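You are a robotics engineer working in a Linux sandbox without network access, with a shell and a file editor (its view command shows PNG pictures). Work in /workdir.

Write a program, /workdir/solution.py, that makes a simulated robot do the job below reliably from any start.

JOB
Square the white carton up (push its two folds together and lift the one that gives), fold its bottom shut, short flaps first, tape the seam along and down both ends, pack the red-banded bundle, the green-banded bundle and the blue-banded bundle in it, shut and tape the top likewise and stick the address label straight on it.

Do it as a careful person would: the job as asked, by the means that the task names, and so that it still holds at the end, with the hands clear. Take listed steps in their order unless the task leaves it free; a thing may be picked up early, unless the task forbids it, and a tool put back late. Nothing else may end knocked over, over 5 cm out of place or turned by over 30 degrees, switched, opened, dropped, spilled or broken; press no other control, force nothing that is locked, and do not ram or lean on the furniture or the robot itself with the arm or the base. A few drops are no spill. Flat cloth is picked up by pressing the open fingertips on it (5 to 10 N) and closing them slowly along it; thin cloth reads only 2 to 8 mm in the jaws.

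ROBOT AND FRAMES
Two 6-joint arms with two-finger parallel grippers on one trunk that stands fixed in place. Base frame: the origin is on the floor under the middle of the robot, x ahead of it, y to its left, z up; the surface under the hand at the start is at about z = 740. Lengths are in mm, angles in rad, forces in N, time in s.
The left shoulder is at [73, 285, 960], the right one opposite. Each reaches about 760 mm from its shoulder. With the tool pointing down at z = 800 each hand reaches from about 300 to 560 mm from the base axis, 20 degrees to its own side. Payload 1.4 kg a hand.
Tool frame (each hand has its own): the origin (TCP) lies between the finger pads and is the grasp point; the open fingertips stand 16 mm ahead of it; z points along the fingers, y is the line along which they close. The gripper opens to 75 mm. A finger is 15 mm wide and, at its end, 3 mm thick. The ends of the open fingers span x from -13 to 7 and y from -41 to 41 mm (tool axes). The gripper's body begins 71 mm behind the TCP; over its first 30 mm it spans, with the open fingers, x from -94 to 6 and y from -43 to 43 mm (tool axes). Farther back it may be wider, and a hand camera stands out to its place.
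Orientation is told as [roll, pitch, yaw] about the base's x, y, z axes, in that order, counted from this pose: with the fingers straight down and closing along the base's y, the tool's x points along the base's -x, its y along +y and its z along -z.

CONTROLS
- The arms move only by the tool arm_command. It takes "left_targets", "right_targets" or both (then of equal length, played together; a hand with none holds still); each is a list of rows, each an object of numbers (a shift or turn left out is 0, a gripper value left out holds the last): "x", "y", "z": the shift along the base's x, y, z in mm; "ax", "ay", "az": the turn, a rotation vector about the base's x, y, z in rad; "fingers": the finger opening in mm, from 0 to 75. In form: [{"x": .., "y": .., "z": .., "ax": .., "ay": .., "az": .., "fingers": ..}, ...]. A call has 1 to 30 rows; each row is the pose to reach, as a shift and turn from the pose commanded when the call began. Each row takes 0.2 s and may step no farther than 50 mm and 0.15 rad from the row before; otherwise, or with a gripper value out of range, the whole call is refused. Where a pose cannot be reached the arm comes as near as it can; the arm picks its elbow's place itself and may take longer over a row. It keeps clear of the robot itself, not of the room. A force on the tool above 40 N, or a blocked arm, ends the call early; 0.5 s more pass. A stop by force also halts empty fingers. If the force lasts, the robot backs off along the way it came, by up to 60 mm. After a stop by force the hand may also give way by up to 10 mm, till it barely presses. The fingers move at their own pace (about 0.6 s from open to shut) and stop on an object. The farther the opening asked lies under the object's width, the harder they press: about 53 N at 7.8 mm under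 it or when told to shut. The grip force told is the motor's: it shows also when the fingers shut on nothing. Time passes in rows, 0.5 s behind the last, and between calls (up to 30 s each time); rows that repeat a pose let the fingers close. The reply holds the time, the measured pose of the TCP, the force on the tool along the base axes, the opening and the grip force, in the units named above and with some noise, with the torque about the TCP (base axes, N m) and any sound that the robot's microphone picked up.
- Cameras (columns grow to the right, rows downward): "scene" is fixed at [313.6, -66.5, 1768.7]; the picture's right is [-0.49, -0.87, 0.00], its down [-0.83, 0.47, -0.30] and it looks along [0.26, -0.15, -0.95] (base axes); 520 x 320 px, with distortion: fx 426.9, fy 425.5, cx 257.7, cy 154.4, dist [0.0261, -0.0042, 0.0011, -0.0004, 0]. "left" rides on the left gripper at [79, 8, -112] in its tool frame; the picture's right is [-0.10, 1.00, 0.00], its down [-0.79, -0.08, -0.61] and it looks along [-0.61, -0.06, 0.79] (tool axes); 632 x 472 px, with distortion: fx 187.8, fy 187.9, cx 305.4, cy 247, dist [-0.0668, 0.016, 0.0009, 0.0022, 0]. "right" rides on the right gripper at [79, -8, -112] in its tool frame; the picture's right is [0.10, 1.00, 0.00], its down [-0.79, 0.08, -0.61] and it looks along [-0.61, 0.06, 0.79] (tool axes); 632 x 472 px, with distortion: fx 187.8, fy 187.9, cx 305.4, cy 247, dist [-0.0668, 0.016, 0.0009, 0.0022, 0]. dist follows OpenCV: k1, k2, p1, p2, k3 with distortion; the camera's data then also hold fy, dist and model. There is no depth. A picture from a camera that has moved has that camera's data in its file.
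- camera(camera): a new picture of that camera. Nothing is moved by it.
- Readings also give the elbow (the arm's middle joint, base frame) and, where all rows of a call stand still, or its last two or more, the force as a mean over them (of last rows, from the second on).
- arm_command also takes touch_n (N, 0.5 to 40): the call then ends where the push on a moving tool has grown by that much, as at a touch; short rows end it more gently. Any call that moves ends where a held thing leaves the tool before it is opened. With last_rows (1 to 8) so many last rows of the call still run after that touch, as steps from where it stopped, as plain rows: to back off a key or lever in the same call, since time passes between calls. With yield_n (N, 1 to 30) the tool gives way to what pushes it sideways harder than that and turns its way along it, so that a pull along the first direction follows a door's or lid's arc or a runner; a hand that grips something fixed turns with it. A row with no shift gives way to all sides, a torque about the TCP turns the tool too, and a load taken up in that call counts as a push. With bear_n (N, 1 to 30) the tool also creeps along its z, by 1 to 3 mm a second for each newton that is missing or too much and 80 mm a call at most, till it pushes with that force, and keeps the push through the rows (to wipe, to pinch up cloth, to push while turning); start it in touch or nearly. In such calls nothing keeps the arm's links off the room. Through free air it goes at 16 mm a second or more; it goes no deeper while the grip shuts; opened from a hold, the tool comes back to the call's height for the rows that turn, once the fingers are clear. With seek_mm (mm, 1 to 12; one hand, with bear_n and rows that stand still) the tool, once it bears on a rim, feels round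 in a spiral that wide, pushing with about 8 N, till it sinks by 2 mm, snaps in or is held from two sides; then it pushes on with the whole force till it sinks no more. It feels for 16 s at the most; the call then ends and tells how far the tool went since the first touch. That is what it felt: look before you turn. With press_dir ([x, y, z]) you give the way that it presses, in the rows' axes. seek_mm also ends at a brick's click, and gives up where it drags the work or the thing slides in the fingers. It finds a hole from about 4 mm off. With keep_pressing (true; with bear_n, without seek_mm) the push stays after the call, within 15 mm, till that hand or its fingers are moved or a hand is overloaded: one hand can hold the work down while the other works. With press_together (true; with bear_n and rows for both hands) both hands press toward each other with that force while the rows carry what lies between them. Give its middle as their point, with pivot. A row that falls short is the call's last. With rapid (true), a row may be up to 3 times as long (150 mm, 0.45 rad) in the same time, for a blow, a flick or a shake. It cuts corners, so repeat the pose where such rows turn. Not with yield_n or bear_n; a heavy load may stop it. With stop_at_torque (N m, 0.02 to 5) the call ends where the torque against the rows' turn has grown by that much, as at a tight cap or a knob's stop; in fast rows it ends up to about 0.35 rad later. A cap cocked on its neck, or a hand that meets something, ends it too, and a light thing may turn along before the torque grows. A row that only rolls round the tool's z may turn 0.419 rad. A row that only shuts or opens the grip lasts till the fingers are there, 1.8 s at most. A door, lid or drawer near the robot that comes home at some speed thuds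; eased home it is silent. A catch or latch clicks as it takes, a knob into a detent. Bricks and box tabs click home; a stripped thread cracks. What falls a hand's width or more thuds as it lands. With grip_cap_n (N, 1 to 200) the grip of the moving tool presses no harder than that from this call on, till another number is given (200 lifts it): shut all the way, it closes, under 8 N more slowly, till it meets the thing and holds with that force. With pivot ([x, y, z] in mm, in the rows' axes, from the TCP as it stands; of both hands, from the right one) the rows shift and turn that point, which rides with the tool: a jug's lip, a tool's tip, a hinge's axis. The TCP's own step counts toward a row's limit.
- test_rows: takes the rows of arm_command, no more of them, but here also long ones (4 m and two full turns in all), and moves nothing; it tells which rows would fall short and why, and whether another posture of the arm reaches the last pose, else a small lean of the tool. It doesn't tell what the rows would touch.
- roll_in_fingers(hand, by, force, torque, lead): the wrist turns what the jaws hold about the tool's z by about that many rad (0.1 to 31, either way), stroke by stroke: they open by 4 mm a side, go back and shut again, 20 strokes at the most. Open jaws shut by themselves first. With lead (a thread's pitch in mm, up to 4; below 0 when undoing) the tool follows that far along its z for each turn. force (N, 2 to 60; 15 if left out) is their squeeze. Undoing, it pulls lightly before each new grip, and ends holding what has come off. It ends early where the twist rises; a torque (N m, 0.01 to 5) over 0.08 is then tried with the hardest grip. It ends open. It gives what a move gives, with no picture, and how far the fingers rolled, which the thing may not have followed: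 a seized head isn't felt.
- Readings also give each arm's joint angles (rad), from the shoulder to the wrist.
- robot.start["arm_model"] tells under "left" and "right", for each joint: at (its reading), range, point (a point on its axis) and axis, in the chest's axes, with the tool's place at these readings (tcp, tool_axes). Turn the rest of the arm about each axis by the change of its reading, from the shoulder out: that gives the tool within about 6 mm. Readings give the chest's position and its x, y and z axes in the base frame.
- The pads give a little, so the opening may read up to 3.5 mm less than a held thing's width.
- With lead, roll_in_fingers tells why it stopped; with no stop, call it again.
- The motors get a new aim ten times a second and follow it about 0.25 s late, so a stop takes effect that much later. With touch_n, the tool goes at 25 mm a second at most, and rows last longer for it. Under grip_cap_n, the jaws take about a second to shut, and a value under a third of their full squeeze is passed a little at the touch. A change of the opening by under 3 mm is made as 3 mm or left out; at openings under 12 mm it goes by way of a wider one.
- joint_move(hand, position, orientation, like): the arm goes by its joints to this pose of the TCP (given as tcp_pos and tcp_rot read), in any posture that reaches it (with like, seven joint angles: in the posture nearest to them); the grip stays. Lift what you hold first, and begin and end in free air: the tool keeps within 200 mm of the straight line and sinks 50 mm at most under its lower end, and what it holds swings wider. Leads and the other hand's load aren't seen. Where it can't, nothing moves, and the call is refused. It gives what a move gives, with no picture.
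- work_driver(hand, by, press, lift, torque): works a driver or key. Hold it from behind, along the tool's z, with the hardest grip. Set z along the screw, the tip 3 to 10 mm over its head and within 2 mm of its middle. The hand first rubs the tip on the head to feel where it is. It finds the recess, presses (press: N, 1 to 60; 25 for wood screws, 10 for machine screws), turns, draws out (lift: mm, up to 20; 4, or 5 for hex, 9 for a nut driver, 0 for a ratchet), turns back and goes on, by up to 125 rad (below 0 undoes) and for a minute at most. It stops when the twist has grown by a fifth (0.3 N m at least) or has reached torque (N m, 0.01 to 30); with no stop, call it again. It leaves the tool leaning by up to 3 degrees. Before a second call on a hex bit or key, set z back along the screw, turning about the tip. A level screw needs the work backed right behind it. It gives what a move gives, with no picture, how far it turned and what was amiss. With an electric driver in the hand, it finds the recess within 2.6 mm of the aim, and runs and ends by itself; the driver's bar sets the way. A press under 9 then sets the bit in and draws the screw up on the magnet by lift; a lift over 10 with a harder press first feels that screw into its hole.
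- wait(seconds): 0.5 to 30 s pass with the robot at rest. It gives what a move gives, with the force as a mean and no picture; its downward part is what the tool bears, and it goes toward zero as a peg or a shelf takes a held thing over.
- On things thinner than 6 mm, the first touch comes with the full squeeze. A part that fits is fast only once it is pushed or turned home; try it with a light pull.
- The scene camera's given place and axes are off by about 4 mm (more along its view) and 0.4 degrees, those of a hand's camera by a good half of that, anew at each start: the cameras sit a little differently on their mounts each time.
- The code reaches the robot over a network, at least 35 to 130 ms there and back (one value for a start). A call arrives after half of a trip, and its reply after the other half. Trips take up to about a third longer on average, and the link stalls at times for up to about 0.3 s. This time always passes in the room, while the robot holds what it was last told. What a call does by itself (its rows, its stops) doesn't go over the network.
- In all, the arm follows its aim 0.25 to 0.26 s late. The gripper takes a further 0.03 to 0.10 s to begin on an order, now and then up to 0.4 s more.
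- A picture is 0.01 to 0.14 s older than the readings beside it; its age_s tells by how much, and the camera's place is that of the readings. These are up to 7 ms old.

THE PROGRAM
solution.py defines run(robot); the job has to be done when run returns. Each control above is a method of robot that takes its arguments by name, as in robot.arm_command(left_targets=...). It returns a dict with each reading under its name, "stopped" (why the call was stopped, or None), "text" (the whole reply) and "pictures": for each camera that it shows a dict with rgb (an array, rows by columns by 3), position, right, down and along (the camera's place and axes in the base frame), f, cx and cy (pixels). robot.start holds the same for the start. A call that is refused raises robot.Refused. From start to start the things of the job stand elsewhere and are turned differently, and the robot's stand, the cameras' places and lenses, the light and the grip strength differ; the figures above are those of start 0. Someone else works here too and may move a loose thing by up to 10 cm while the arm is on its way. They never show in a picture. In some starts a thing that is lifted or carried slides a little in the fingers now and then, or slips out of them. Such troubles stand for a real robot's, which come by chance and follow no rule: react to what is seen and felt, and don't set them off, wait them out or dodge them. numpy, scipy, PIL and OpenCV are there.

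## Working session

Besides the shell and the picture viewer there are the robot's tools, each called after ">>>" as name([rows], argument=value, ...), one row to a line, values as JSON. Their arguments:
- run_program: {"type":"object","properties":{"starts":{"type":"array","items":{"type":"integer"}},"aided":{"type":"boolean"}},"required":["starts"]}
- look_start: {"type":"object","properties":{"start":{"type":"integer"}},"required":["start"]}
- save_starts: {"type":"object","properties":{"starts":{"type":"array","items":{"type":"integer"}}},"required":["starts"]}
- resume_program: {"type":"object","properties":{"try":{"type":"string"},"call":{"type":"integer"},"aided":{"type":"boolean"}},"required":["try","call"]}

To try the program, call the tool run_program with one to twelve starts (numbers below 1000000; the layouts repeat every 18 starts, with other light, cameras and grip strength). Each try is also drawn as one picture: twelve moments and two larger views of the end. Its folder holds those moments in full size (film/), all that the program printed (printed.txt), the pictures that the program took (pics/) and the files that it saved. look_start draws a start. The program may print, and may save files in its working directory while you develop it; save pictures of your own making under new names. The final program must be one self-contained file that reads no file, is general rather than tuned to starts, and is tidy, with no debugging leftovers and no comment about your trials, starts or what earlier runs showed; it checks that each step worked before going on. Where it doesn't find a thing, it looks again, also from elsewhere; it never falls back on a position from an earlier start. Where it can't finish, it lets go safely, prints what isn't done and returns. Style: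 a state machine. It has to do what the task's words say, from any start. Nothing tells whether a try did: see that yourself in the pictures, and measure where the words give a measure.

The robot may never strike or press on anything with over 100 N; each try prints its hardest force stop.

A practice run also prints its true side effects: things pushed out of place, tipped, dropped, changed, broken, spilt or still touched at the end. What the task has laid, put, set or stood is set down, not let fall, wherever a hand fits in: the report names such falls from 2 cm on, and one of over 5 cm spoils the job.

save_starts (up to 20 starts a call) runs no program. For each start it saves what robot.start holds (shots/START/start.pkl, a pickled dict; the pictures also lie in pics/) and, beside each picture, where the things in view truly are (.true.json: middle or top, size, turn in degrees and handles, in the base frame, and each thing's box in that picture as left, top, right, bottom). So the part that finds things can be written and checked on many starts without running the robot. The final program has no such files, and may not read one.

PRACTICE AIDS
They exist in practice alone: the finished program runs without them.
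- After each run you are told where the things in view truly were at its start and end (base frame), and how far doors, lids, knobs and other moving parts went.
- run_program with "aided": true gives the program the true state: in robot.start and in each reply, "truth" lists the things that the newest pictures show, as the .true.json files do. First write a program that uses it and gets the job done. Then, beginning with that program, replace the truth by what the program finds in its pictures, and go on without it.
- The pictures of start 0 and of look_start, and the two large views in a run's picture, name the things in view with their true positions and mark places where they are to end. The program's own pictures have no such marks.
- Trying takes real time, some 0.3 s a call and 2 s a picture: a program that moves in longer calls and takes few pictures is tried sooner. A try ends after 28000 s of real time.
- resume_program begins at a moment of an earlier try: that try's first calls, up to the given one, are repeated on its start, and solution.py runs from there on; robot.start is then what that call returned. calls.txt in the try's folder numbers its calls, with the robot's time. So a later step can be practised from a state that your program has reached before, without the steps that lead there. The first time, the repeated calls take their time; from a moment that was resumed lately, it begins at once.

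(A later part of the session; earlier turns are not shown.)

View /workdir/runs/123_start207/film.png

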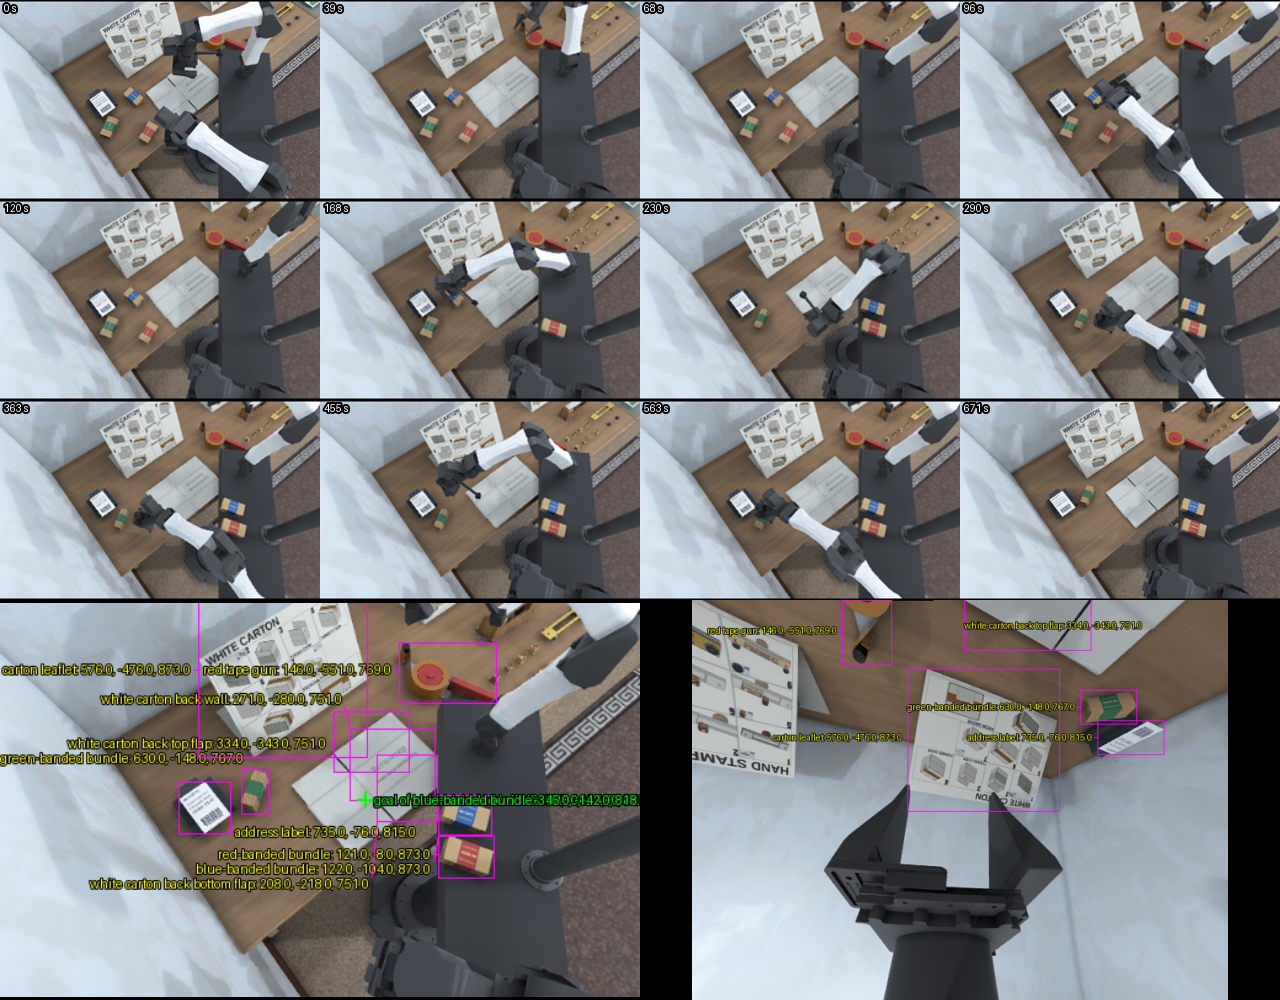

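```bash
cd /workdir && ls runs | tail -30 && cat src/n_pack.py && cat runs/123_start215/printed.txt
```

```text
121_start171
121_start172
121_start173
121_start177
121_start178
121_start179
122_start180
122_start182
122_start183
122_start184
122_start186
122_start187
122_start188
122_start191
122_start192
122_start193
122_start194
122_start197
123_start199
123_start200
123_start201
123_start203
123_start204
123_start206
123_start207
123_start208
123_start210
123_start213
123_start214
123_start215


# ---------------------------------------------------------------- packing

FLOOR = Pose((2 * BOARD - HALF[2]) * Z, about(Z, math.pi))      # in the carton's frame, x to its left
PACKING = dict(zip(BANDS, ([(40, 186, 16), (42, 150, 12), (48, 100, 9), (54, 45, 8), (53, 8, 8)],
                           [(-40, 186, 16), (-42, 150, 13), (-48, 100, 12), (-55, 42, 12), (-50, 9, 12)],
                           [(0, 186, 16), (0, 150, 12), (0, 100, 8), (0, 39, 6)])))     # x, z and roll, from the top


def packing_path(colour):
    """A bundle's poses on its way into the carton: to the left end, to the right end, or on top of those two."""
    return stack([FLOOR @ Pose([x, -8, z], about(X, -roll * DEG)) for x, z, roll in PACKING[colour]])


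def pack(job):
    """Lays the next bundle in the carton."""
    arm, colour = job.right, next(colour for colour in BANDS if colour not in job.packed)
    bundles, grips = packing_path(colour), PACK_GRIPS[colour]
    if 'bundle ' + colour not in job.things:
        if is_packed(job, colour):
            return line_up
        find_bundle(job, colour)
    scores = grip_scores(job, arm, colour, job.bundles[colour], grips)
    job.trace(colour, scores)
    if scores.max() < 0.1:
        bring_on(job, [colour])
        return pack
    job.note_bundle(colour, job.bundles[colour] @ grips[scores.argmax()] @ grips[0].inverse())
    pick_bundle(job, arm, colour, grips[0], grips[0])
    carry_bundle(job, arm, job.carton.pose @ bundles[0] @ grips[0] + 28 * Z, 28)
    job.see_hold(arm, BANDS[colour], grips[0], BUNDLE_BALLS, (24, 15))
    slide = arm.grasp.p - grips[0].p
    sight = unit(grips[0].at(arm.mount.p) - BUNDLE * Z)     # along this line the picture tells little
    slide -= sight * (sight @ slide)
    arm.hold(grips[0] + slide, BUNDLE_BALLS, 0.8)
    if norm(slide) > 8:
        raise Failed(f'the {colour}-banded bundle has slid in the fingers')
    shifts = grid(span(15, 15), span(30, 15), [0]) if job.packed else ()    # the first bundle hides too much for that
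    carton = sight_carton(job, job.shot(arm), 9, rise=4, shifts=shifts)
    if not carton:
        raise Failed('the carton is not where it was')
    path = carton.pose @ bundles @ grips[0]
    job.move(arm, path[0])
    job.settle(arm, 2)
    for stage in range(1, len(path.p)):
        job.move(arm, path[stage], speed=60)
        job.trace(stage)
        if lag(arm)[2] > 12:
            job.follow({arm: [Step(pose) for pose in path[stage - 1::-1]]}, 80)
            raise Failed(f'the {colour}-banded bundle does not go in')
    job.grip(arm, 66)
    job.follow({arm: [Step(pose) for pose in path[-2::-1]]}, 80)
    if not is_packed(job, colour):
        raise Failed(f'the {colour}-banded bundle does not lie in the carton')
    return pack if len(job.packed) < len(BANDS) else line_up


def is_packed(job, colour):
    """Sees and notes whether a bundle lies in its place in the carton, low enough for the flaps to shut."""
    for number in range(3):
        carton = glance(job, job.right)
        place = carton.pose @ Pose(packing_path(colour).p[-1] - 7 * Z)
        shot = job.look_from(job.right, place.at(FOOT), slant=0.9, afresh=True) if number else job.shot(job.right)
        found = locate_bundle([shot], colour, place, 30, rise=10)
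        job.trace('in', found and carton.pose.local(found.p))
        if found and found.p[2] + BUNDLE[2] < carton.lid.p[2]:
            job.packed.append(colour)
            break
    return colour in job.packed
pack: the green-banded bundle does not go in
pack: the green-banded bundle does not go in
pack: the green-banded bundle does not go in
pack: the green-banded bundle is not where it was
pack: the green-banded bundle does not go in
pack: the green-banded bundle does not go in
Not done: packing the green-banded bundle, packing the blue-banded bundle, shutting and taping its top, sticking the label on
```

View /workdir/runs/123_start215/film.png

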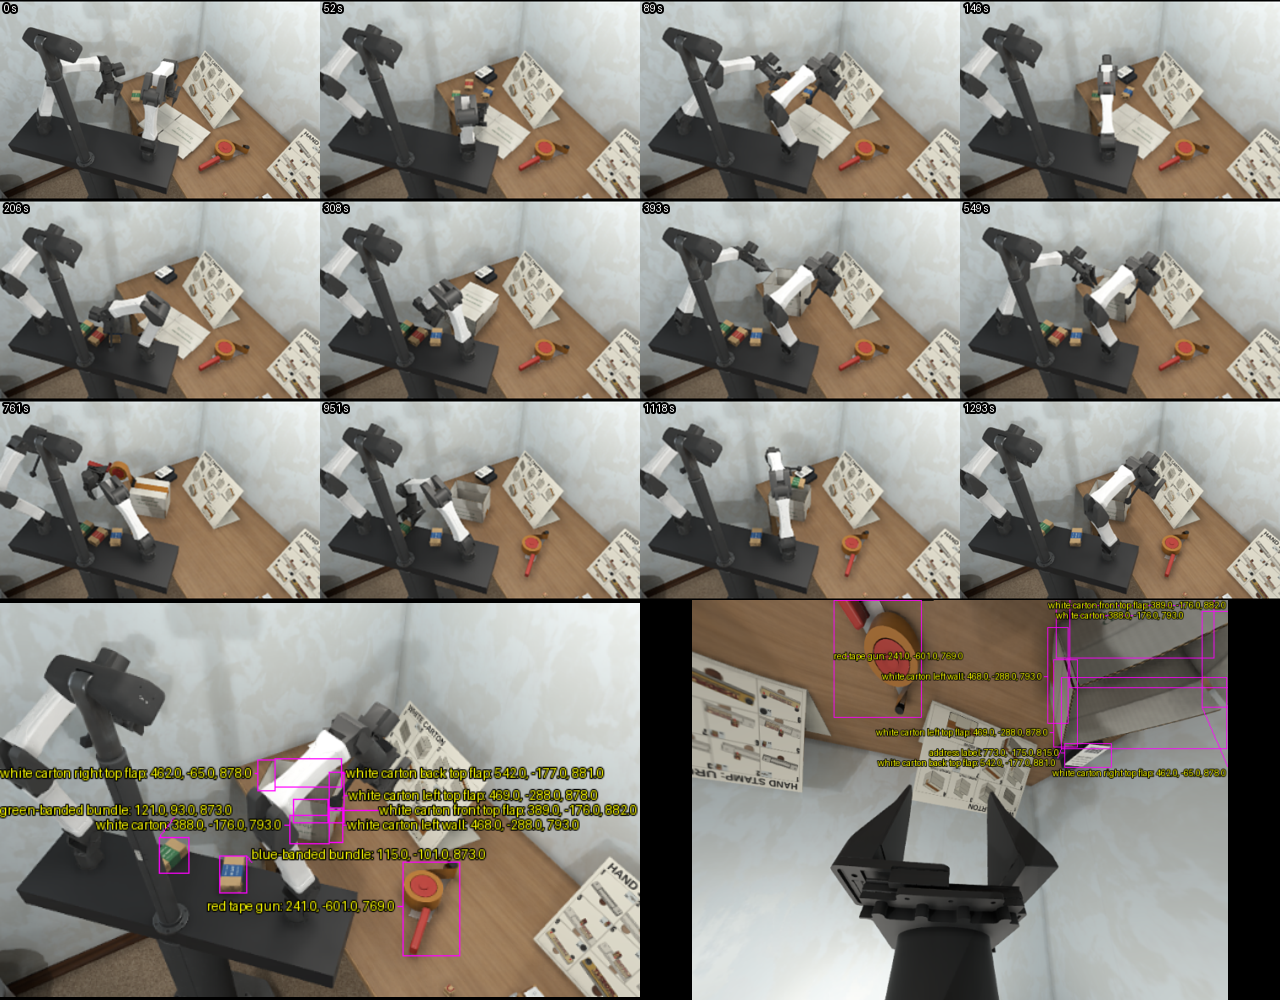

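```bash
cd /workdir && ls runs/123_start215/pics | grep png | tail -70 | tr '\n' ' '; echo; tail -5 runs/123_start215/calls.txt; cat an/lib.py; cat runs/123_start215/pics/$(ls runs/123_start215/pics | grep json | tail -1)
```

```text
317_right.png 319_right.png 322_left.png 338_right.png 340_right.png 344_right.png 352_right.png 369_right.png 377_left.png 393_right.png 396_right.png 403_right.png 406_right.png 408_right.png 411_right.png 417_right.png 419_right.png 427_right.png 429_right.png 435_right.png 439_right.png 476_right.png 483_right.png 486_right.png 488_right.png 491_left.png 513_right.png 515_right.png 518_right.png 520_right.png 522_right.png 531_right.png 532_right.png 541_right.png 542_right.png 544_right.png 555_right.png 556_right.png 573_right.png 576_right.png 578_right.png 582_left.png 597_right.png 599_right.png 601_right.png 610_right.png 611_right.png 628_right.png 631_right.png 633_right.png 635_right.png 645_right.png 646_right.png 663_right.png 666_right.png 668_right.png 670_right.png 673_left.png 679_right.png 681_right.png 683_right.png 692_right.png 693_right.png 711_right.png 714_right.png 717_right.png 719_right.png 728_right.png 729_right.png 747_right.png 
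689 1286.9 s arm_command
690 1288.1 s arm_command
691 1289.3 s arm_command
692 1289.3 s camera
693 1293.4 s arm_command
import glob,pickle,json,os,sys
os.environ['DRY']='1'
def load():
    return ''.join(open(f).read() for f in sorted(glob.glob('/workdir/src/[a-w]_*.py'))+['/workdir/src/dbg.py'])
def truth(n):
    return {t['name']:t for f in glob.glob(f'/workdir/shots/{n}/pics/*.true.json') for t in json.load(open(f))['things']}
class Rb:
    def __init__(s,n=1): s.start=pickle.load(open(f'/workdir/shots/{n}/start.pkl','rb'))
def records(f):
    out=[]; f=open(f,'rb')
    while True:
        try: out.append(pickle.load(f))
        except EOFError: return out
def rundir(r): return sorted(glob.glob(f'/workdir/runs/{r}'+('' if '_' in r else '*')))[-1]
def stored(r, calls=None, last=True):
    """the job (as at the last picture loaded) and the shots of a run"""
    d=rundir(r); job=Job(Rb(1)); shots=[]
    recs=records(d+'/shots.pkl'); files=sorted((f for f in glob.glob(d+'/pics/*.png') if 'scene' not in f), key=lambda f:int(os.path.basename(f).split('_')[0]))[-len(recs):]
    for (call,name,pic,fz,T),f in zip(recs,files):
        if calls is not None and call not in calls: continue
        TRUTH.clear(); thaw(job,fz); pic['rgb']=cv2.imread(f)[...,::-1].copy()
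        s=Shot(job,getattr(job,name),pic); s.call=call; s.truth=T; shots.append(s)
    return job,shots
def draw(s, *outlines, gamma=0.8, blocks=()):
    im=(255*(s.rgb/255.)**gamma).astype(np.uint8)[...,::-1].copy(); im[s.blank]=im[s.blank]*0.6+(40,0,40); c=s.camera()
    for o,col in zip(outlines,((0,255,0),(0,0,255),(255,0,0),(0,255,255),(255,0,255),(255,255,0))*3):
        ok=o.faces(c.p)
        for t in blocks: ok&=~t.hides(c.p,o.points)
        for p in s.pixels(c.local(o.points[ok])):
            if np.abs(p).max()<2000: im[min(max(int(p[1]+.5),0),im.shape[0]-1),min(max(int(p[0]+.5),0),im.shape[1]-1)]=col; cv2.circle(im,(int(p[0]+.5),int(p[1]+.5)),1,col,-1)
    im=im[::-1,::-1].copy(); cv2.putText(im,str(getattr(s,'call',''))+s.arm.name[0],(30,40),0,0.7,(0,255,255),2); return im
def sheet(ims,n=3,scale=0.75,name='a'):
    ims=[cv2.resize(i,None,fx=scale,fy=scale,interpolation=cv2.INTER_AREA if scale<1 else cv2.INTER_CUBIC) for i in ims]
    while len(ims)%n: ims.append(ims[0]*0)
    cv2.imwrite(f'/workdir/v/{name}.png',np.vstack([np.hstack(ims[i:i+n]) for i in range(0,len(ims),n)]))
os.makedirs('/tmp/dry',exist_ok=True); os.chdir('/tmp/dry')
def real(): return load().replace("if DRY:\n    def locate_bundle","if 0:\n    def locate_bundle")
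def kdiff(K,T):
    d=K.pose.p-T.pose.p; return f"({d[0]:.0f} {d[1]:.0f} {d[2]:.0f} y{wrap(yaw_of(K.pose)-yaw_of(T.pose))/DEG:.1f} s{(K.skew-T.skew)/DEG:.1f} "+' '.join(f'{(K.angles[s,1]-T.angles[s,1])/DEG:.0f}' for s in SIDES)+')'
def upright(s, at=None, size=260, zoom=2.0):
    """the picture turned upright, cut round a point of the room"""
    c=s.camera(); h,w=s.rgb.shape[:2]; im=(255*(s.rgb/255.)**0.7).astype(np.uint8)[...,::-1].copy()
    at=c.at([0,0,200]) if at is None else np.asarray(at,float)
    p,q=s.pixels(c.local(np.array([at,at+Z]))); a=np.degrees(np.arctan2(*(q-p)*[1,-1]))
    M=cv2.getRotationMatrix2D(tuple(p),a,zoom); n=int(size*zoom); M[:,2]+=n/2-p
    im=cv2.warpAffine(im,M,(n,n),flags=cv2.INTER_CUBIC); cv2.putText(im,str(s.call)+s.arm.name[0],(8,24),0,0.7,(0,255,255),2); return im
{"position": [90.7, 94.9, 1049.0], "right": [0.1813, 0.9834, -0.0017], "down": [0.8573, -0.1572, 0.4903], "along": [0.4819, -0.0904, -0.8716], "f": 187.8, "cx": 305.4, "cy": 247.0, "fy": 187.9, "dist": [-0.0668, 0.016, 0.0009, 0.0022, 0], "model": "radial", "age_s": 0.038}
```

```bash
cd /workdir && cat src/h_bundles.py; sed -n 1,140p src/e_things.py
```

```text
# ---------------------------------------------------------------- sliding things on the table

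DRAW_OPENING = 34


def pitched(degrees):
    return about(Y, np.asarray(degrees) * DEG) @ READ_UPRIGHT


def drag(job, arm, corners, force):
    """Presses the fingertips on something that lies on the table, and draws it along from corner to corner."""
    job.move(arm, corners[0], push=-3 * Z, speed=40)
    steps = [Step(corners[0], -force * Z)]
    for start, end in zip(corners, corners[1:]):
        pull = 0.3 * force * unit(end.p - start.p + 1e-6)
        steps += [Step(start.toward(end, part), pull - force * Z) for part in (0.1, 0.4, 0.7, 1)]
    job.follow({arm: steps}, 60)
    job.follow({arm: [Step(arm.true_pose()), Step(arm.true_pose() + 45 * Z)]}, 80)


def plan_draw(job, arm, ignore, spots, shift):
    """The score and the tool pose for drawing a thing by a shift, with the fingertips on one of some spots of its top."""
    turns = (about(Z, np.arange(0, 360, 15) * DEG)[:, None] @ pitched(span(60, 10))).reshape(-1, 3, 3)
    tips = hand_balls(DRAW_OPENING)[NEAR_TIP > 15]
    lowest = ((turns @ tips[:, :3].T)[:, 2] - tips[:, 3]).min(-1, keepdims=True)
    tools = join(*(Pose(spot * (X + Y) - turns @ TIP * (X + Y) + (spot[2] - lowest) * Z, turns) for spot in spots))
    ease = np.min([job.rate(arm, tools + by, opening=DRAW_OPENING, touching=True, ignore=ignore)
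                   for by in (35 * Z, 0 * Z, shift, shift + 45 * Z)], 0)
    best = (np.minimum(ease, 0.7) + 0.4 * tools.R[:, 2, 2] ** 2 * (ease > 0.2)).argmax()
    return min(ease[best], 0.6) if ease[best] > 0.2 else -9, tools[best]


def draw_along(job, arm, tool, opening, shift, force, correction=lambda: 0):
    """Draws a thing along; the correction gives how far it lies off its place, as seen from above it."""
    if not holds_lid(job):
        job.rest(job.other(arm))
    job.travel(arm, tool + 40 * Z, opening)
    tool = tool + correction()
    job.move(arm, tool + 25 * Z)
    job.settle(arm, 4, 2)
    drag(job, arm, [tool, tool + shift], force)


# ---------------------------------------------------------------- handling the bundles

def both_ways(poses):
    return join(poses, Pose(R=about(Z, math.pi)) @ poses)


def bundle_grips():
    """Grips of a bundle, a row for each place and pitch, with the holds that they turn into, and their costs.

    The first of a row is square; the others are askew, and the bundle turns true as the fingers shut.
    """
    rows, slants = grid((0, -20, 20, -32, 32), span(70, 10)), grid((0, -10, 10, -15, 15), (0, -11, 11, -22, 22))
    middles, turns = Pose(rows[:, None, :1] * X + 17 * Z), pitched(rows[:, 1])[:, None]
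    square = Pose((6 + np.abs(slants[:, :1]) / 2 + 0 * rows[:, None, :1]) * Z, turns.repeat(len(slants), 1))
    grips = middles @ Pose(R=about(Z, slants[:, 1] * DEG) @ about(X, slants[:, 0] * DEG)) @ square
    balls, shifts = hand_balls(74), span(8, 2)[:, None] * Y
    room = np.array([(bundle_block(Pose()).distance((grips + shift).at(balls[:, :3])) - balls[:, 3]).min(-1)
                     for shift in shifts])
    cost = (np.abs(rows) @ [1 / 200, 1 / 600] + np.maximum(np.abs(rows[:, 1]) - 45, 0) / 150)[:, None]
    cost = cost + np.abs(slants) @ [1 / 70, 1 / 90] + np.maximum(5 - room.max(0), 0) ** 2 / 25
    centred = shifts[(room - np.abs(shifts[:, 1:2, None]) / 100).argmax(0)]
    return both_ways(grips + centred), both_ways(middles @ square), np.tile(cost, (2, 1))


BUNDLE_BALLS = grid((-40, -13, 13, 40), (-18.5, 18.5), (9, 25), [9])
FOOT = grid((-49, -16, 16, 49), (-27.5, 0, 27.5), [17])
GRIPS, HOLDS, GRIP_COSTS = bundle_grips()
PACK_GRIPS = {colour: both_ways(stack([Pose([x, 0, 30], pitched(pitch))]))      # they leave the hand room in the carton
              for colour, (x, pitch) in zip(BANDS, ((-35, -8), (32, 10), (-10, 4)))}
SHELF_PLACES = slid(Pose(SHELF_TOP * Z), grid((92, 116), (-105, -10, 85), (-15, 0, 15)))
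CROSSING = np.array([(290, -215, 900), (130, -135, 940)])      # where the table comes nearest to the shelf


def grip_scores(job, arm, colour, pose, grips):
    """Scores grips of a bundle at a pose, and the way down to them."""
    options = dict(opening=70, touching=True, ignore=('arm', 'bundle ' + colour))
    return np.minimum(*(job.rate(arm, pose @ grips + height * Z, **options) for height in (0, 45)))


def bundle_worth(job, arm, colour, pose):
    """Scores all grips of a bundle at a pose, less their costs."""
    scores = grip_scores(job, arm, colour, pose, GRIPS)
    return np.where(scores > 0.15, np.minimum(scores, 0.8) - GRIP_COSTS, -9)


def tip_flat(job, colour, pose):
    """Tips a bundle that stands on its side flat again, by drawing the shut fingers across its top."""
    name, options = 'bundle ' + colour, []
    job.things[name] = block(pose, (-49, -17, 0), (49, 17, 55))
    for arm, way in product(job.arms, (pose.R[:, 1], -pose.R[:, 1])):
        ease, tool = plan_draw(job, arm, ('arm', name), [pose.p + 4 * way + 55 * Z], 70 * way)
        room = job.table_room((pose + 45 * way).at(FOOT), (name,))
        options.append((ease + min(room, 20) / 30 - way[0] / 10, arm, tool, way))
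    score, arm, tool, way = max(options, key=lambda option: option[0])
    job.trace('tip flat', round(score, 2), way)
    if score < -2:
        raise Failed(f'the {colour}-banded bundle stands on its side')
    draw_along(job, arm, tool, 0, 70 * way, 4)
    job.note_bundle(colour, pose + 45 * way)


def find_bundle(job, colour):
    """Looks for a bundle where it was last, and then all over the table and the shelf."""
    for _ in range(3):
        pose = job.bundles[colour]
        arm = job.nearer_arm(pose.p)
        job.rest(job.other(arm))
        shots = [job.look_from(arm, pose.at(FOOT + 20 * Z), (170, 260))]
        tipped = locate_tipped(shots, colour, pose, 130)
        if not tipped:
            break
        tip_flat(job, colour, tipped + (pose.p - tipped.p) * Z)
    found = locate_bundle(shots, colour, pose, 130)
    if not found:
        job.rest(job.left)
        found = locate_bundle(overview(job), colour, flat_pose(450, -150, 0), (350, 500))
    if not found:
        shot = job.look_from(job.right, SHELF_PLACES.at(BUNDLE * Z), (230, 360), 0.8)
        found = locate_bundle([shot], colour, flat_pose(100, -20, 0, SHELF_TOP), (70, 200))
    if not found:
        raise Failed(f'the {colour}-banded bundle is lost')
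    job.note_bundle(colour, found)


def see_bundle(job, arm, colour):
    """A bundle's pose as seen from the hand that stands over it."""
    planned = job.bundles[colour]
    pose = locate_bundle([job.shot(arm)], colour, planned, 120, rise=5 if planned.p[2] < TABLE + 20 else 1)
    job.note_bundle(colour, pose or planned)
    if not pose or np.max(np.divide(planned.gap(pose), (30, 0.3))) > 1:
        find_bundle(job, colour)
        raise Failed(f'the {colour}-banded bundle is not where it was')
    return pose


def pick_bundle(job, arm, colour, grip, hold):
    """Takes a bundle up with a grip that leaves it in this hold."""
    job.rest(job.other(arm))
    job.travel(arm, job.bundles[colour] @ grip + 50 * Z, 74)
    pose = see_bundle(job, arm, colour)
    if arm.reach(pose @ grip)[1] < -0.01:
        raise Failed(f'the {colour}-banded bundle lies beyond this grip')
    job.move(arm, pose @ grip + 38 * Z)
    job.settle(arm, 3, 2)
    job.settle(arm, 5.5)
    job.move(arm, pose @ grip, speed=60)
    if lag(arm)[2] < 16:
        job.settle(arm, 4, 2)
    job.trace('at the bundle')
    if lag(arm)[2] > 6 or norm(lag(arm)) > 11 or not 46 < job.grip(arm, 0) < 67:
        job.grip(arm, 74)
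        job.shift(arm, 60 * Z)
        find_bundle(job, colour)
        raise Failed(f'the {colour}-banded bundle was not gripped')
    job.take(arm, 'bundle ' + colour, hold, BUNDLE_BALLS, 0.8)
    job.shift(arm, 45 * Z, speed=80)


def carry_bundle(job, arm, pose, margin=18.0):
    """Takes a bundle to a pose of the tool, keeping it above the table or the shelf as far as can be."""
    here, there = (SHELF.distance(one.p * [1, 1, 0] + (SHELF_TOP - 5) * Z) < 30 for one in (arm.aim.pose, pose))
    for spot in CROSSING[::1 if there else -1] if here != there else ():
        poses = Pose(spot, TURNS[TURNS[:, 2, 2] < -0.3])
        q, score = arm.reach(poses)[0], job.rate(arm, poses)
        effort = norm(q - arm.q) + norm(q - arm.reach(pose)[0])
        if score.max() > 0.7:
            job.travel(arm, poses[np.where(score > 0.7, effort, np.inf).argmin()], margin=margin)
    job.travel(arm, pose, margin=margin)


def lay_bundle(job, arm, colour, hold, goal):
    """Lays a bundle down, and sees where it has come to lie."""
    carry_bundle(job, arm, goal @ hold + 30 * Z)
    job.settle(arm, 4, 2)
    job.move(arm, goal @ hold, speed=40)
    job.grip(arm, 72)
    job.note_bundle(colour, goal)
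    job.shift(arm, 50 * Z)
    found = locate_bundle([job.shot(arm)], colour, goal, 30)
    job.note_bundle(colour, found) if found else find_bundle(job, colour)


def move_bundle(job, colour, goals, worth, good, least):
    """Carries a bundle to the goal of most worth that is good. Tells whether a grip above the least served."""
    goals, worth = goals[worth > 0], np.tile(worth[worth > 0], 2)
    goals, options = join(goals, goals @ Pose(R=about(Z, math.pi))), []
    for arm in job.arms:
        scores = bundle_worth(job, arm, colour, job.bundles[colour])
        usable = np.flatnonzero(scores.max(1) > least)
        ease = arm.reach(goals[:, None] @ HOLDS[usable, 0])[1] / 0.2
        total = np.where(ease > 0.25, worth[:, None] + 0.3 * np.minimum(ease, 1) + scores.max(1)[usable], -9)
        for k in np.flatnonzero(total.max(1, initial=-9) > -9):
            options += [(total[k, n], arm, goals[k], usable[n], scores[usable[n]].argmax())
                        for n in np.argsort(-total[k])[:4] if total[k, n] > -9]
    for _, arm, goal, number, slant in sorted(options, key=lambda option: -option[0])[:400]:
        if grip_scores(job, arm, colour, goal, HOLDS[[number], slant])[0] > 0.3 and good(goal):
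            pick_bundle(job, arm, colour, GRIPS[number, slant], HOLDS[number, slant])
            lay_bundle(job, arm, colour, HOLDS[number, slant], goal)
            return True
    return False


def to_shelf(job, colour, least):
    room = np.min([np.full(len(SHELF_PLACES.p), 60.0)]
                  + [bundle_block(pose).distance(SHELF_PLACES.at(FOOT)).min(-1)
                     for other, pose in job.bundles.items() if other != colour], 0)
    ease = grip_scores(job, job.right, colour, SHELF_PLACES[:, None], PACK_GRIPS[colour]).max(1)
    kept = (SHELF_PLACES.p[:, 1] < -100) & (colour != 'blue')       # the blue one's grip is at ease only there
    worth = np.where(room > 22, np.clip(ease, 0, 0.8) + 0.6 * (ease > 0.3) + 0.9 * ~kept + 0.1, -1)
    return move_bundle(job, colour, SHELF_PLACES, worth - norm(SHELF_PLACES.p - job.bundles[colour].p) / 1500,
                       lambda goal: True, least)


def into_reach(job, colour, least):
    """Lays a bundle where it can be taken from above."""
    pose = job.bundles[colour]
    goals = slid(pose, grid(span(240, 30), span(240, 30), np.arange(0, 180, 30)))
    room = job.table_room(goals.at(FOOT), ('bundle ' + colour,))
    free = (room > 12) & (np.maximum(*np.divide(pose.gap(goals), [[50], [0.9]])) > 1)
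    goals, room = goals[free], room[free]
    upright = HOLDS[(HOLDS.R[:, 0, 2, 2] < -0.75) & (HOLDS.p[:, 0, 0] == 0), 0]
    ease = np.max([np.clip(arm.reach(goals[:, None] @ upright)[1] / 0.2, 0, 1).sum(1) for arm in job.arms], 0)
    worth = np.minimum(ease / 6, 1) + np.minimum(room, 40) / 100 - norm(goals.p - pose.p) / 1000 - 0.5
    return move_bundle(job, colour, goals, worth, lambda goal: max(
        grip_scores(job, arm, colour, goal, upright).max() for arm in job.arms) > 0.5, least)


def draw_nearer(job, colour, least):
    """Draws a bundle to where it can be gripped better, with the shut fingers hooked behind it or pressed on it."""
    def grippable(pose):
        return max(-0.7, *(bundle_worth(job, arm, colour, pose).max() for arm in job.arms))

    def correction():
        seen = locate_bundle([job.shot(arm)], colour, pose, 25, rise=5)
        return (seen or pose).p - pose.p

    pose, name, balls, options = job.bundles[colour], 'bundle ' + colour, hand_balls(0), []
    for out, far in product((X, -X, Y, -Y), (60, 110)):
        shift = -far * pose.R @ out
        room = job.table_room((pose + np.outer((0, 0.5, 1), shift)).at(FOOT), (name,))
        gain = grippable(pose + shift) - grippable(pose)
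        ways = ((out * (BUNDLE / 2 + 12) + (BUNDLE - 6) * Z, 0.4, 3, 0),
                (out * (42 - BUNDLE / 2) + (BUNDLE + 10) * Z, 0.75, 9, 0.9))
        for arm, (spot, steep, force, cost) in product(job.arms, ways) if room.min() > min(0, room[0] - 3) else ():
            tools = placed(spot, TURNS[TURNS[:, 2, 2] < -steep], TIP)
            tools = pose @ tools[(bundle_block(Pose()).distance(tools.at(balls[:, :3])) > balls[:, 3]).all(-1)] + -8 * Z
            ease = np.min([job.rate(arm, tools + by, opening=0, touching=True, ignore=('arm', name))
                           for by in (40 * Z, 0 * Z, shift, shift + 45 * Z)], 0)
            worth = np.where((ease > 0.3) & (gain > least), np.minimum(ease, 0.9) + 0.2 * tools.R[:, 2, 2] ** 2, -9)
            options.append((worth.max() + gain - cost, arm, tools[worth.argmax()], 1.1 * shift, force))
    worth, arm, tool, shift, force = max(options, key=lambda option: option[0], default=(-9,) * 5)
    if worth < -1:
        return False
    job.trace('hook', round(worth, 2), tool.R[:, 2], shift, force)
    draw_along(job, arm, tool, 0, shift, force, correction)
    job.note_bundle(colour, pose + shift)
    find_bundle(job, colour)
    return True


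def bring_on(job, colours):
    """Brings one of these bundles to the shelf or a step toward it, by the surest means that has not worn out."""
    means = ((to_shelf, 0.4), (into_reach, 0.4), (to_shelf, 0.15), (into_reach, 0.15), (draw_nearer, 0.25),
             (to_shelf, -1), (into_reach, -1), (draw_nearer, -0.2))
    for (move, least), colour in sorted(product(means, colours), key=lambda way: job.visits[way[0][0], way[1]] // 2):
        job.visits[move, colour] += 1
        if move(job, colour, least):
            return
        job.visits[move, colour] -= 1
    raise Failed('no bundle can be reached')


def shelve(job):
    """Makes room on the table: the bundles wait on the robot's own shelf till the carton is ready."""
    for colour in BANDS:
        if 'bundle ' + colour not in job.things:
            find_bundle(job, colour)
    lying = [colour for colour, pose in job.bundles.items() if pose.p[2] < TABLE + 20]
    if not lying:
        return place_flat
    bring_on(job, lying)
    return shelve


# ---------------------------------------------------------------- the other things

def flat_outline():
    """The upper faces of the flat carton's flaps; x runs from its left fold to the right, y to its top."""
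    def corner(x, y):
        return x, y, 6.3 + 5.2 * min(x + 185, 150) / 150

    rows = []
    for side in (1, -1):
        for x0, x1, end in ((-183, -38, 123.5), (-32.4, 183, 127.2)):
            rows += edge(corner(x0, side * end), corner(x1, side * end), side * Y)
            rows += edge(corner(x0, side * 51), corner(x0, side * end), -X)
            rows += edge(corner(x1, side * 51), corner(x1, side * end), X)
    return Outline(whiteness, rows)


FLAT = flat_outline()


def band_rows(x=18.5, y=28.0, z=32.5):
    """The band round a bundle, which lies along x."""
    rows = []
    for s in (1, -1):
        rows += edge((s * x, -y, z), (s * x, y, z), s * X, spacing=4)
        for height, out, face, across in ((z, s * Y, Z, s * Y), (z, Z, s * Y, Z), (0, -Z, s * Y, 0 * Z)):
            rows += edge((-x, s * y, height), (x, s * y, height), out, face, across, 4)
        for end in (1, -1):
            rows += edge((end * x, s * y, 0), (end * x, s * y, z), end * X, s * Y, spacing=4)
    return rows


BANDS = {'red': Outline(redness, band_rows()), 'green': Outline(greenness, band_rows()),
         'blue': Outline(blueness, band_rows())}
TIPPED_BANDS = {name: Outline(band.colour, band_rows(y=17.0, z=55.5)) for name, band in BANDS.items()}


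def gun_outline():
    """The red hub and handle of the tape gun, which lies on its side; x runs from the handle to the hub."""
    ways = about(Z, np.arange(36) * 10 * DEG)
    rows = [(37 * R[:, 0] + 26 * Z, R[:, 1], R[:, 0], Z, 0 * Z) for R in ways]
    rows += edge((-192, -35, 14), (-192, -13, 14), -X, Z, -X)
    for y, out in ((-35, -Y), (-13, Y)):
        rows += edge((-192, y, 14), (-64, y, 14), out, Z, out, 6)
        rows += edge((-192, y, -14), (-64, y, -14), -Z, out, spacing=6)
    return Outline(redness, rows)


GUN, GUN_HEIGHT = gun_outline(), TABLE + 29
LABEL, LABEL_HEIGHT = Outline(whiteness, rectangle((-38, -57), (38, 57), 0)), TABLE + 75    # -y is its free end
LEAN = Pose(2 * Z, about(X, 59.2 * DEG))    # the leaflet's sheet, from the middle of its lower edge
LEAFLET = Outline(whiteness, edge((-210, 0, 0), (210, 0, 0), -Y, spacing=10)
                  + edge((-210, 0, 0), (-210, 190, 0), -X, spacing=10)
                  + edge((210, 0, 0), (210, 190, 0), X, spacing=10)).at(LEAN)
TABLE_SIDE = Outline(warmth, edge((0, -250, 0), (0, 350, 0), -X, spacing=10))
BUNDLE = np.array([98.0, 55.0, 34.0])


def locate_bundle(shots, colour, pose, reach, rise=0.01):
    """A bundle's pose near a first one, or None."""
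    band = BANDS[colour]
    found, part = locate(shots, band, pose, reach, 90, 9, rise=rise)
    inner, outer = (middle([shot.colour_at(band.colour, found.at(grid((-x, x), span(22, 11), [32.5]))) for shot in shots])
                    for x in (14, 34))
    return slid(found, (0, 0, 180 * (found.R[:, 0] @ pose.R[:, 0] < 0))) if part > 0.35 and inner > outer + 0.12 else None


def locate_tipped(shots, colour, pose, reach):
    """A bundle's pose if it stands on its side rather than lies flat, else None."""
    (found, part), (_, flat) = (locate(shots, bands[colour], pose, reach, 90, 9, rise=5) for bands in (TIPPED_BANDS, BANDS))
    return found if part > max(0.75, flat + 0.03) else None


def bundle_block(pose):
    return block(pose, BUNDLE * [-0.5, -0.5, 0], BUNDLE * [0.5, 0.5, 1])


def gun_blocks(pose):
    return {'gun body': block(pose, (-60, -75, -29), (125, 58, 29)),
            'gun handle': block(pose, (-195, -38, -29), (-60, -10, 15))}
```

```bash
cd /workdir && cat > an/sh.py <<'E'
import sys,cv2,numpy as np,glob
d=sys.argv[1]; ims=[]
for n in sys.argv[3:]:
    f=glob.glob(f'/workdir/runs/{d}/pics/{int(n):03d}_*.png')[0]; im=cv2.imread(f)
    im=(255*(im/255.)**0.7).astype(np.uint8)
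    if 'scene' not in f: im=im[::-1,::-1].copy()
    im=cv2.resize(im,(632,472)); cv2.putText(im,f.split('/')[-1][:-4],(20,40),0,0.8,(0,255,255),2); ims.append(im)
n=int(sys.argv[2])
while len(ims)%n: ims.append(ims[0]*0)
im=np.vstack([np.hstack(ims[i:i+n]) for i in range(0,len(ims),n)])
s=min(1,1500/im.shape[1]); cv2.imwrite('/workdir/v/a.png',cv2.resize(im,None,fx=s,fy=s,interpolation=cv2.INTER_AREA))
E
python3 an/sh.py 123_start215 3 488 513 515 518 520 522 531 532 541 542 544 555; ls runs/123_start215/pics | grep png | tr '\n' ' ' | head -c 3000
```

```text
000_left.png 000_right.png 000_scene.png 002_left.png 004_right.png 007_right.png 009_right.png 011_right.png 014_right.png 017_right.png 020_right.png 022_right.png 025_right.png 027_right.png 030_right.png 033_right.png 035_right.png 038_right.png 040_right.png 043_right.png 047_left.png 049_left.png 052_left.png 054_left.png 057_left.png 059_left.png 062_left.png 064_left.png 067_left.png 069_left.png 073_right.png 076_right.png 078_right.png 080_right.png 083_right.png 085_right.png 088_right.png 102_right.png 104_right.png 118_right.png 120_right.png 135_right.png 137_right.png 144_right.png 150_left.png 151_right.png 182_right.png 184_right.png 187_right.png 203_right.png 205_right.png 209_left.png 225_right.png 227_right.png 230_left.png 250_right.png 252_right.png 255_left.png 270_right.png 272_right.png 276_left.png 292_right.png 294_right.png 296_right.png 313_right.png 315_right.png 317_right.png 319_right.png 322_left.png 338_right.png 340_right.png 344_right.png 352_right.png 369_right.png 377_left.png 393_right.png 396_right.png 403_right.png 406_right.png 408_right.png 411_right.png 417_right.png 419_right.png 427_right.png 429_right.png 435_right.png 439_right.png 476_right.png 483_right.png 486_right.png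 488_right.png 491_left.png 513_right.png 515_right.png 518_right.png 520_right.png 522_right.png 531_right.png 532_right.png 541_right.png 542_right.png 544_right.png 555_right.png 556_right.png 573_right.png 576_right.png 578_right.png 582_left.png 597_right.png 599_right.png 601_right.png 610_right.png 611_right.png 628_right.png 631_right.png 633_right.png 635_right.png 645_right.png 646_right.png 663_right.png 666_right.png 668_right.png 670_right.png 673_left.png 679_right.png 681_right.png 683_right.png 692_right.png 693_right.png 711_right.png 714_right.png 717_right.png 719_right.png 728_right.png 729_right.png 747_right.png 
```

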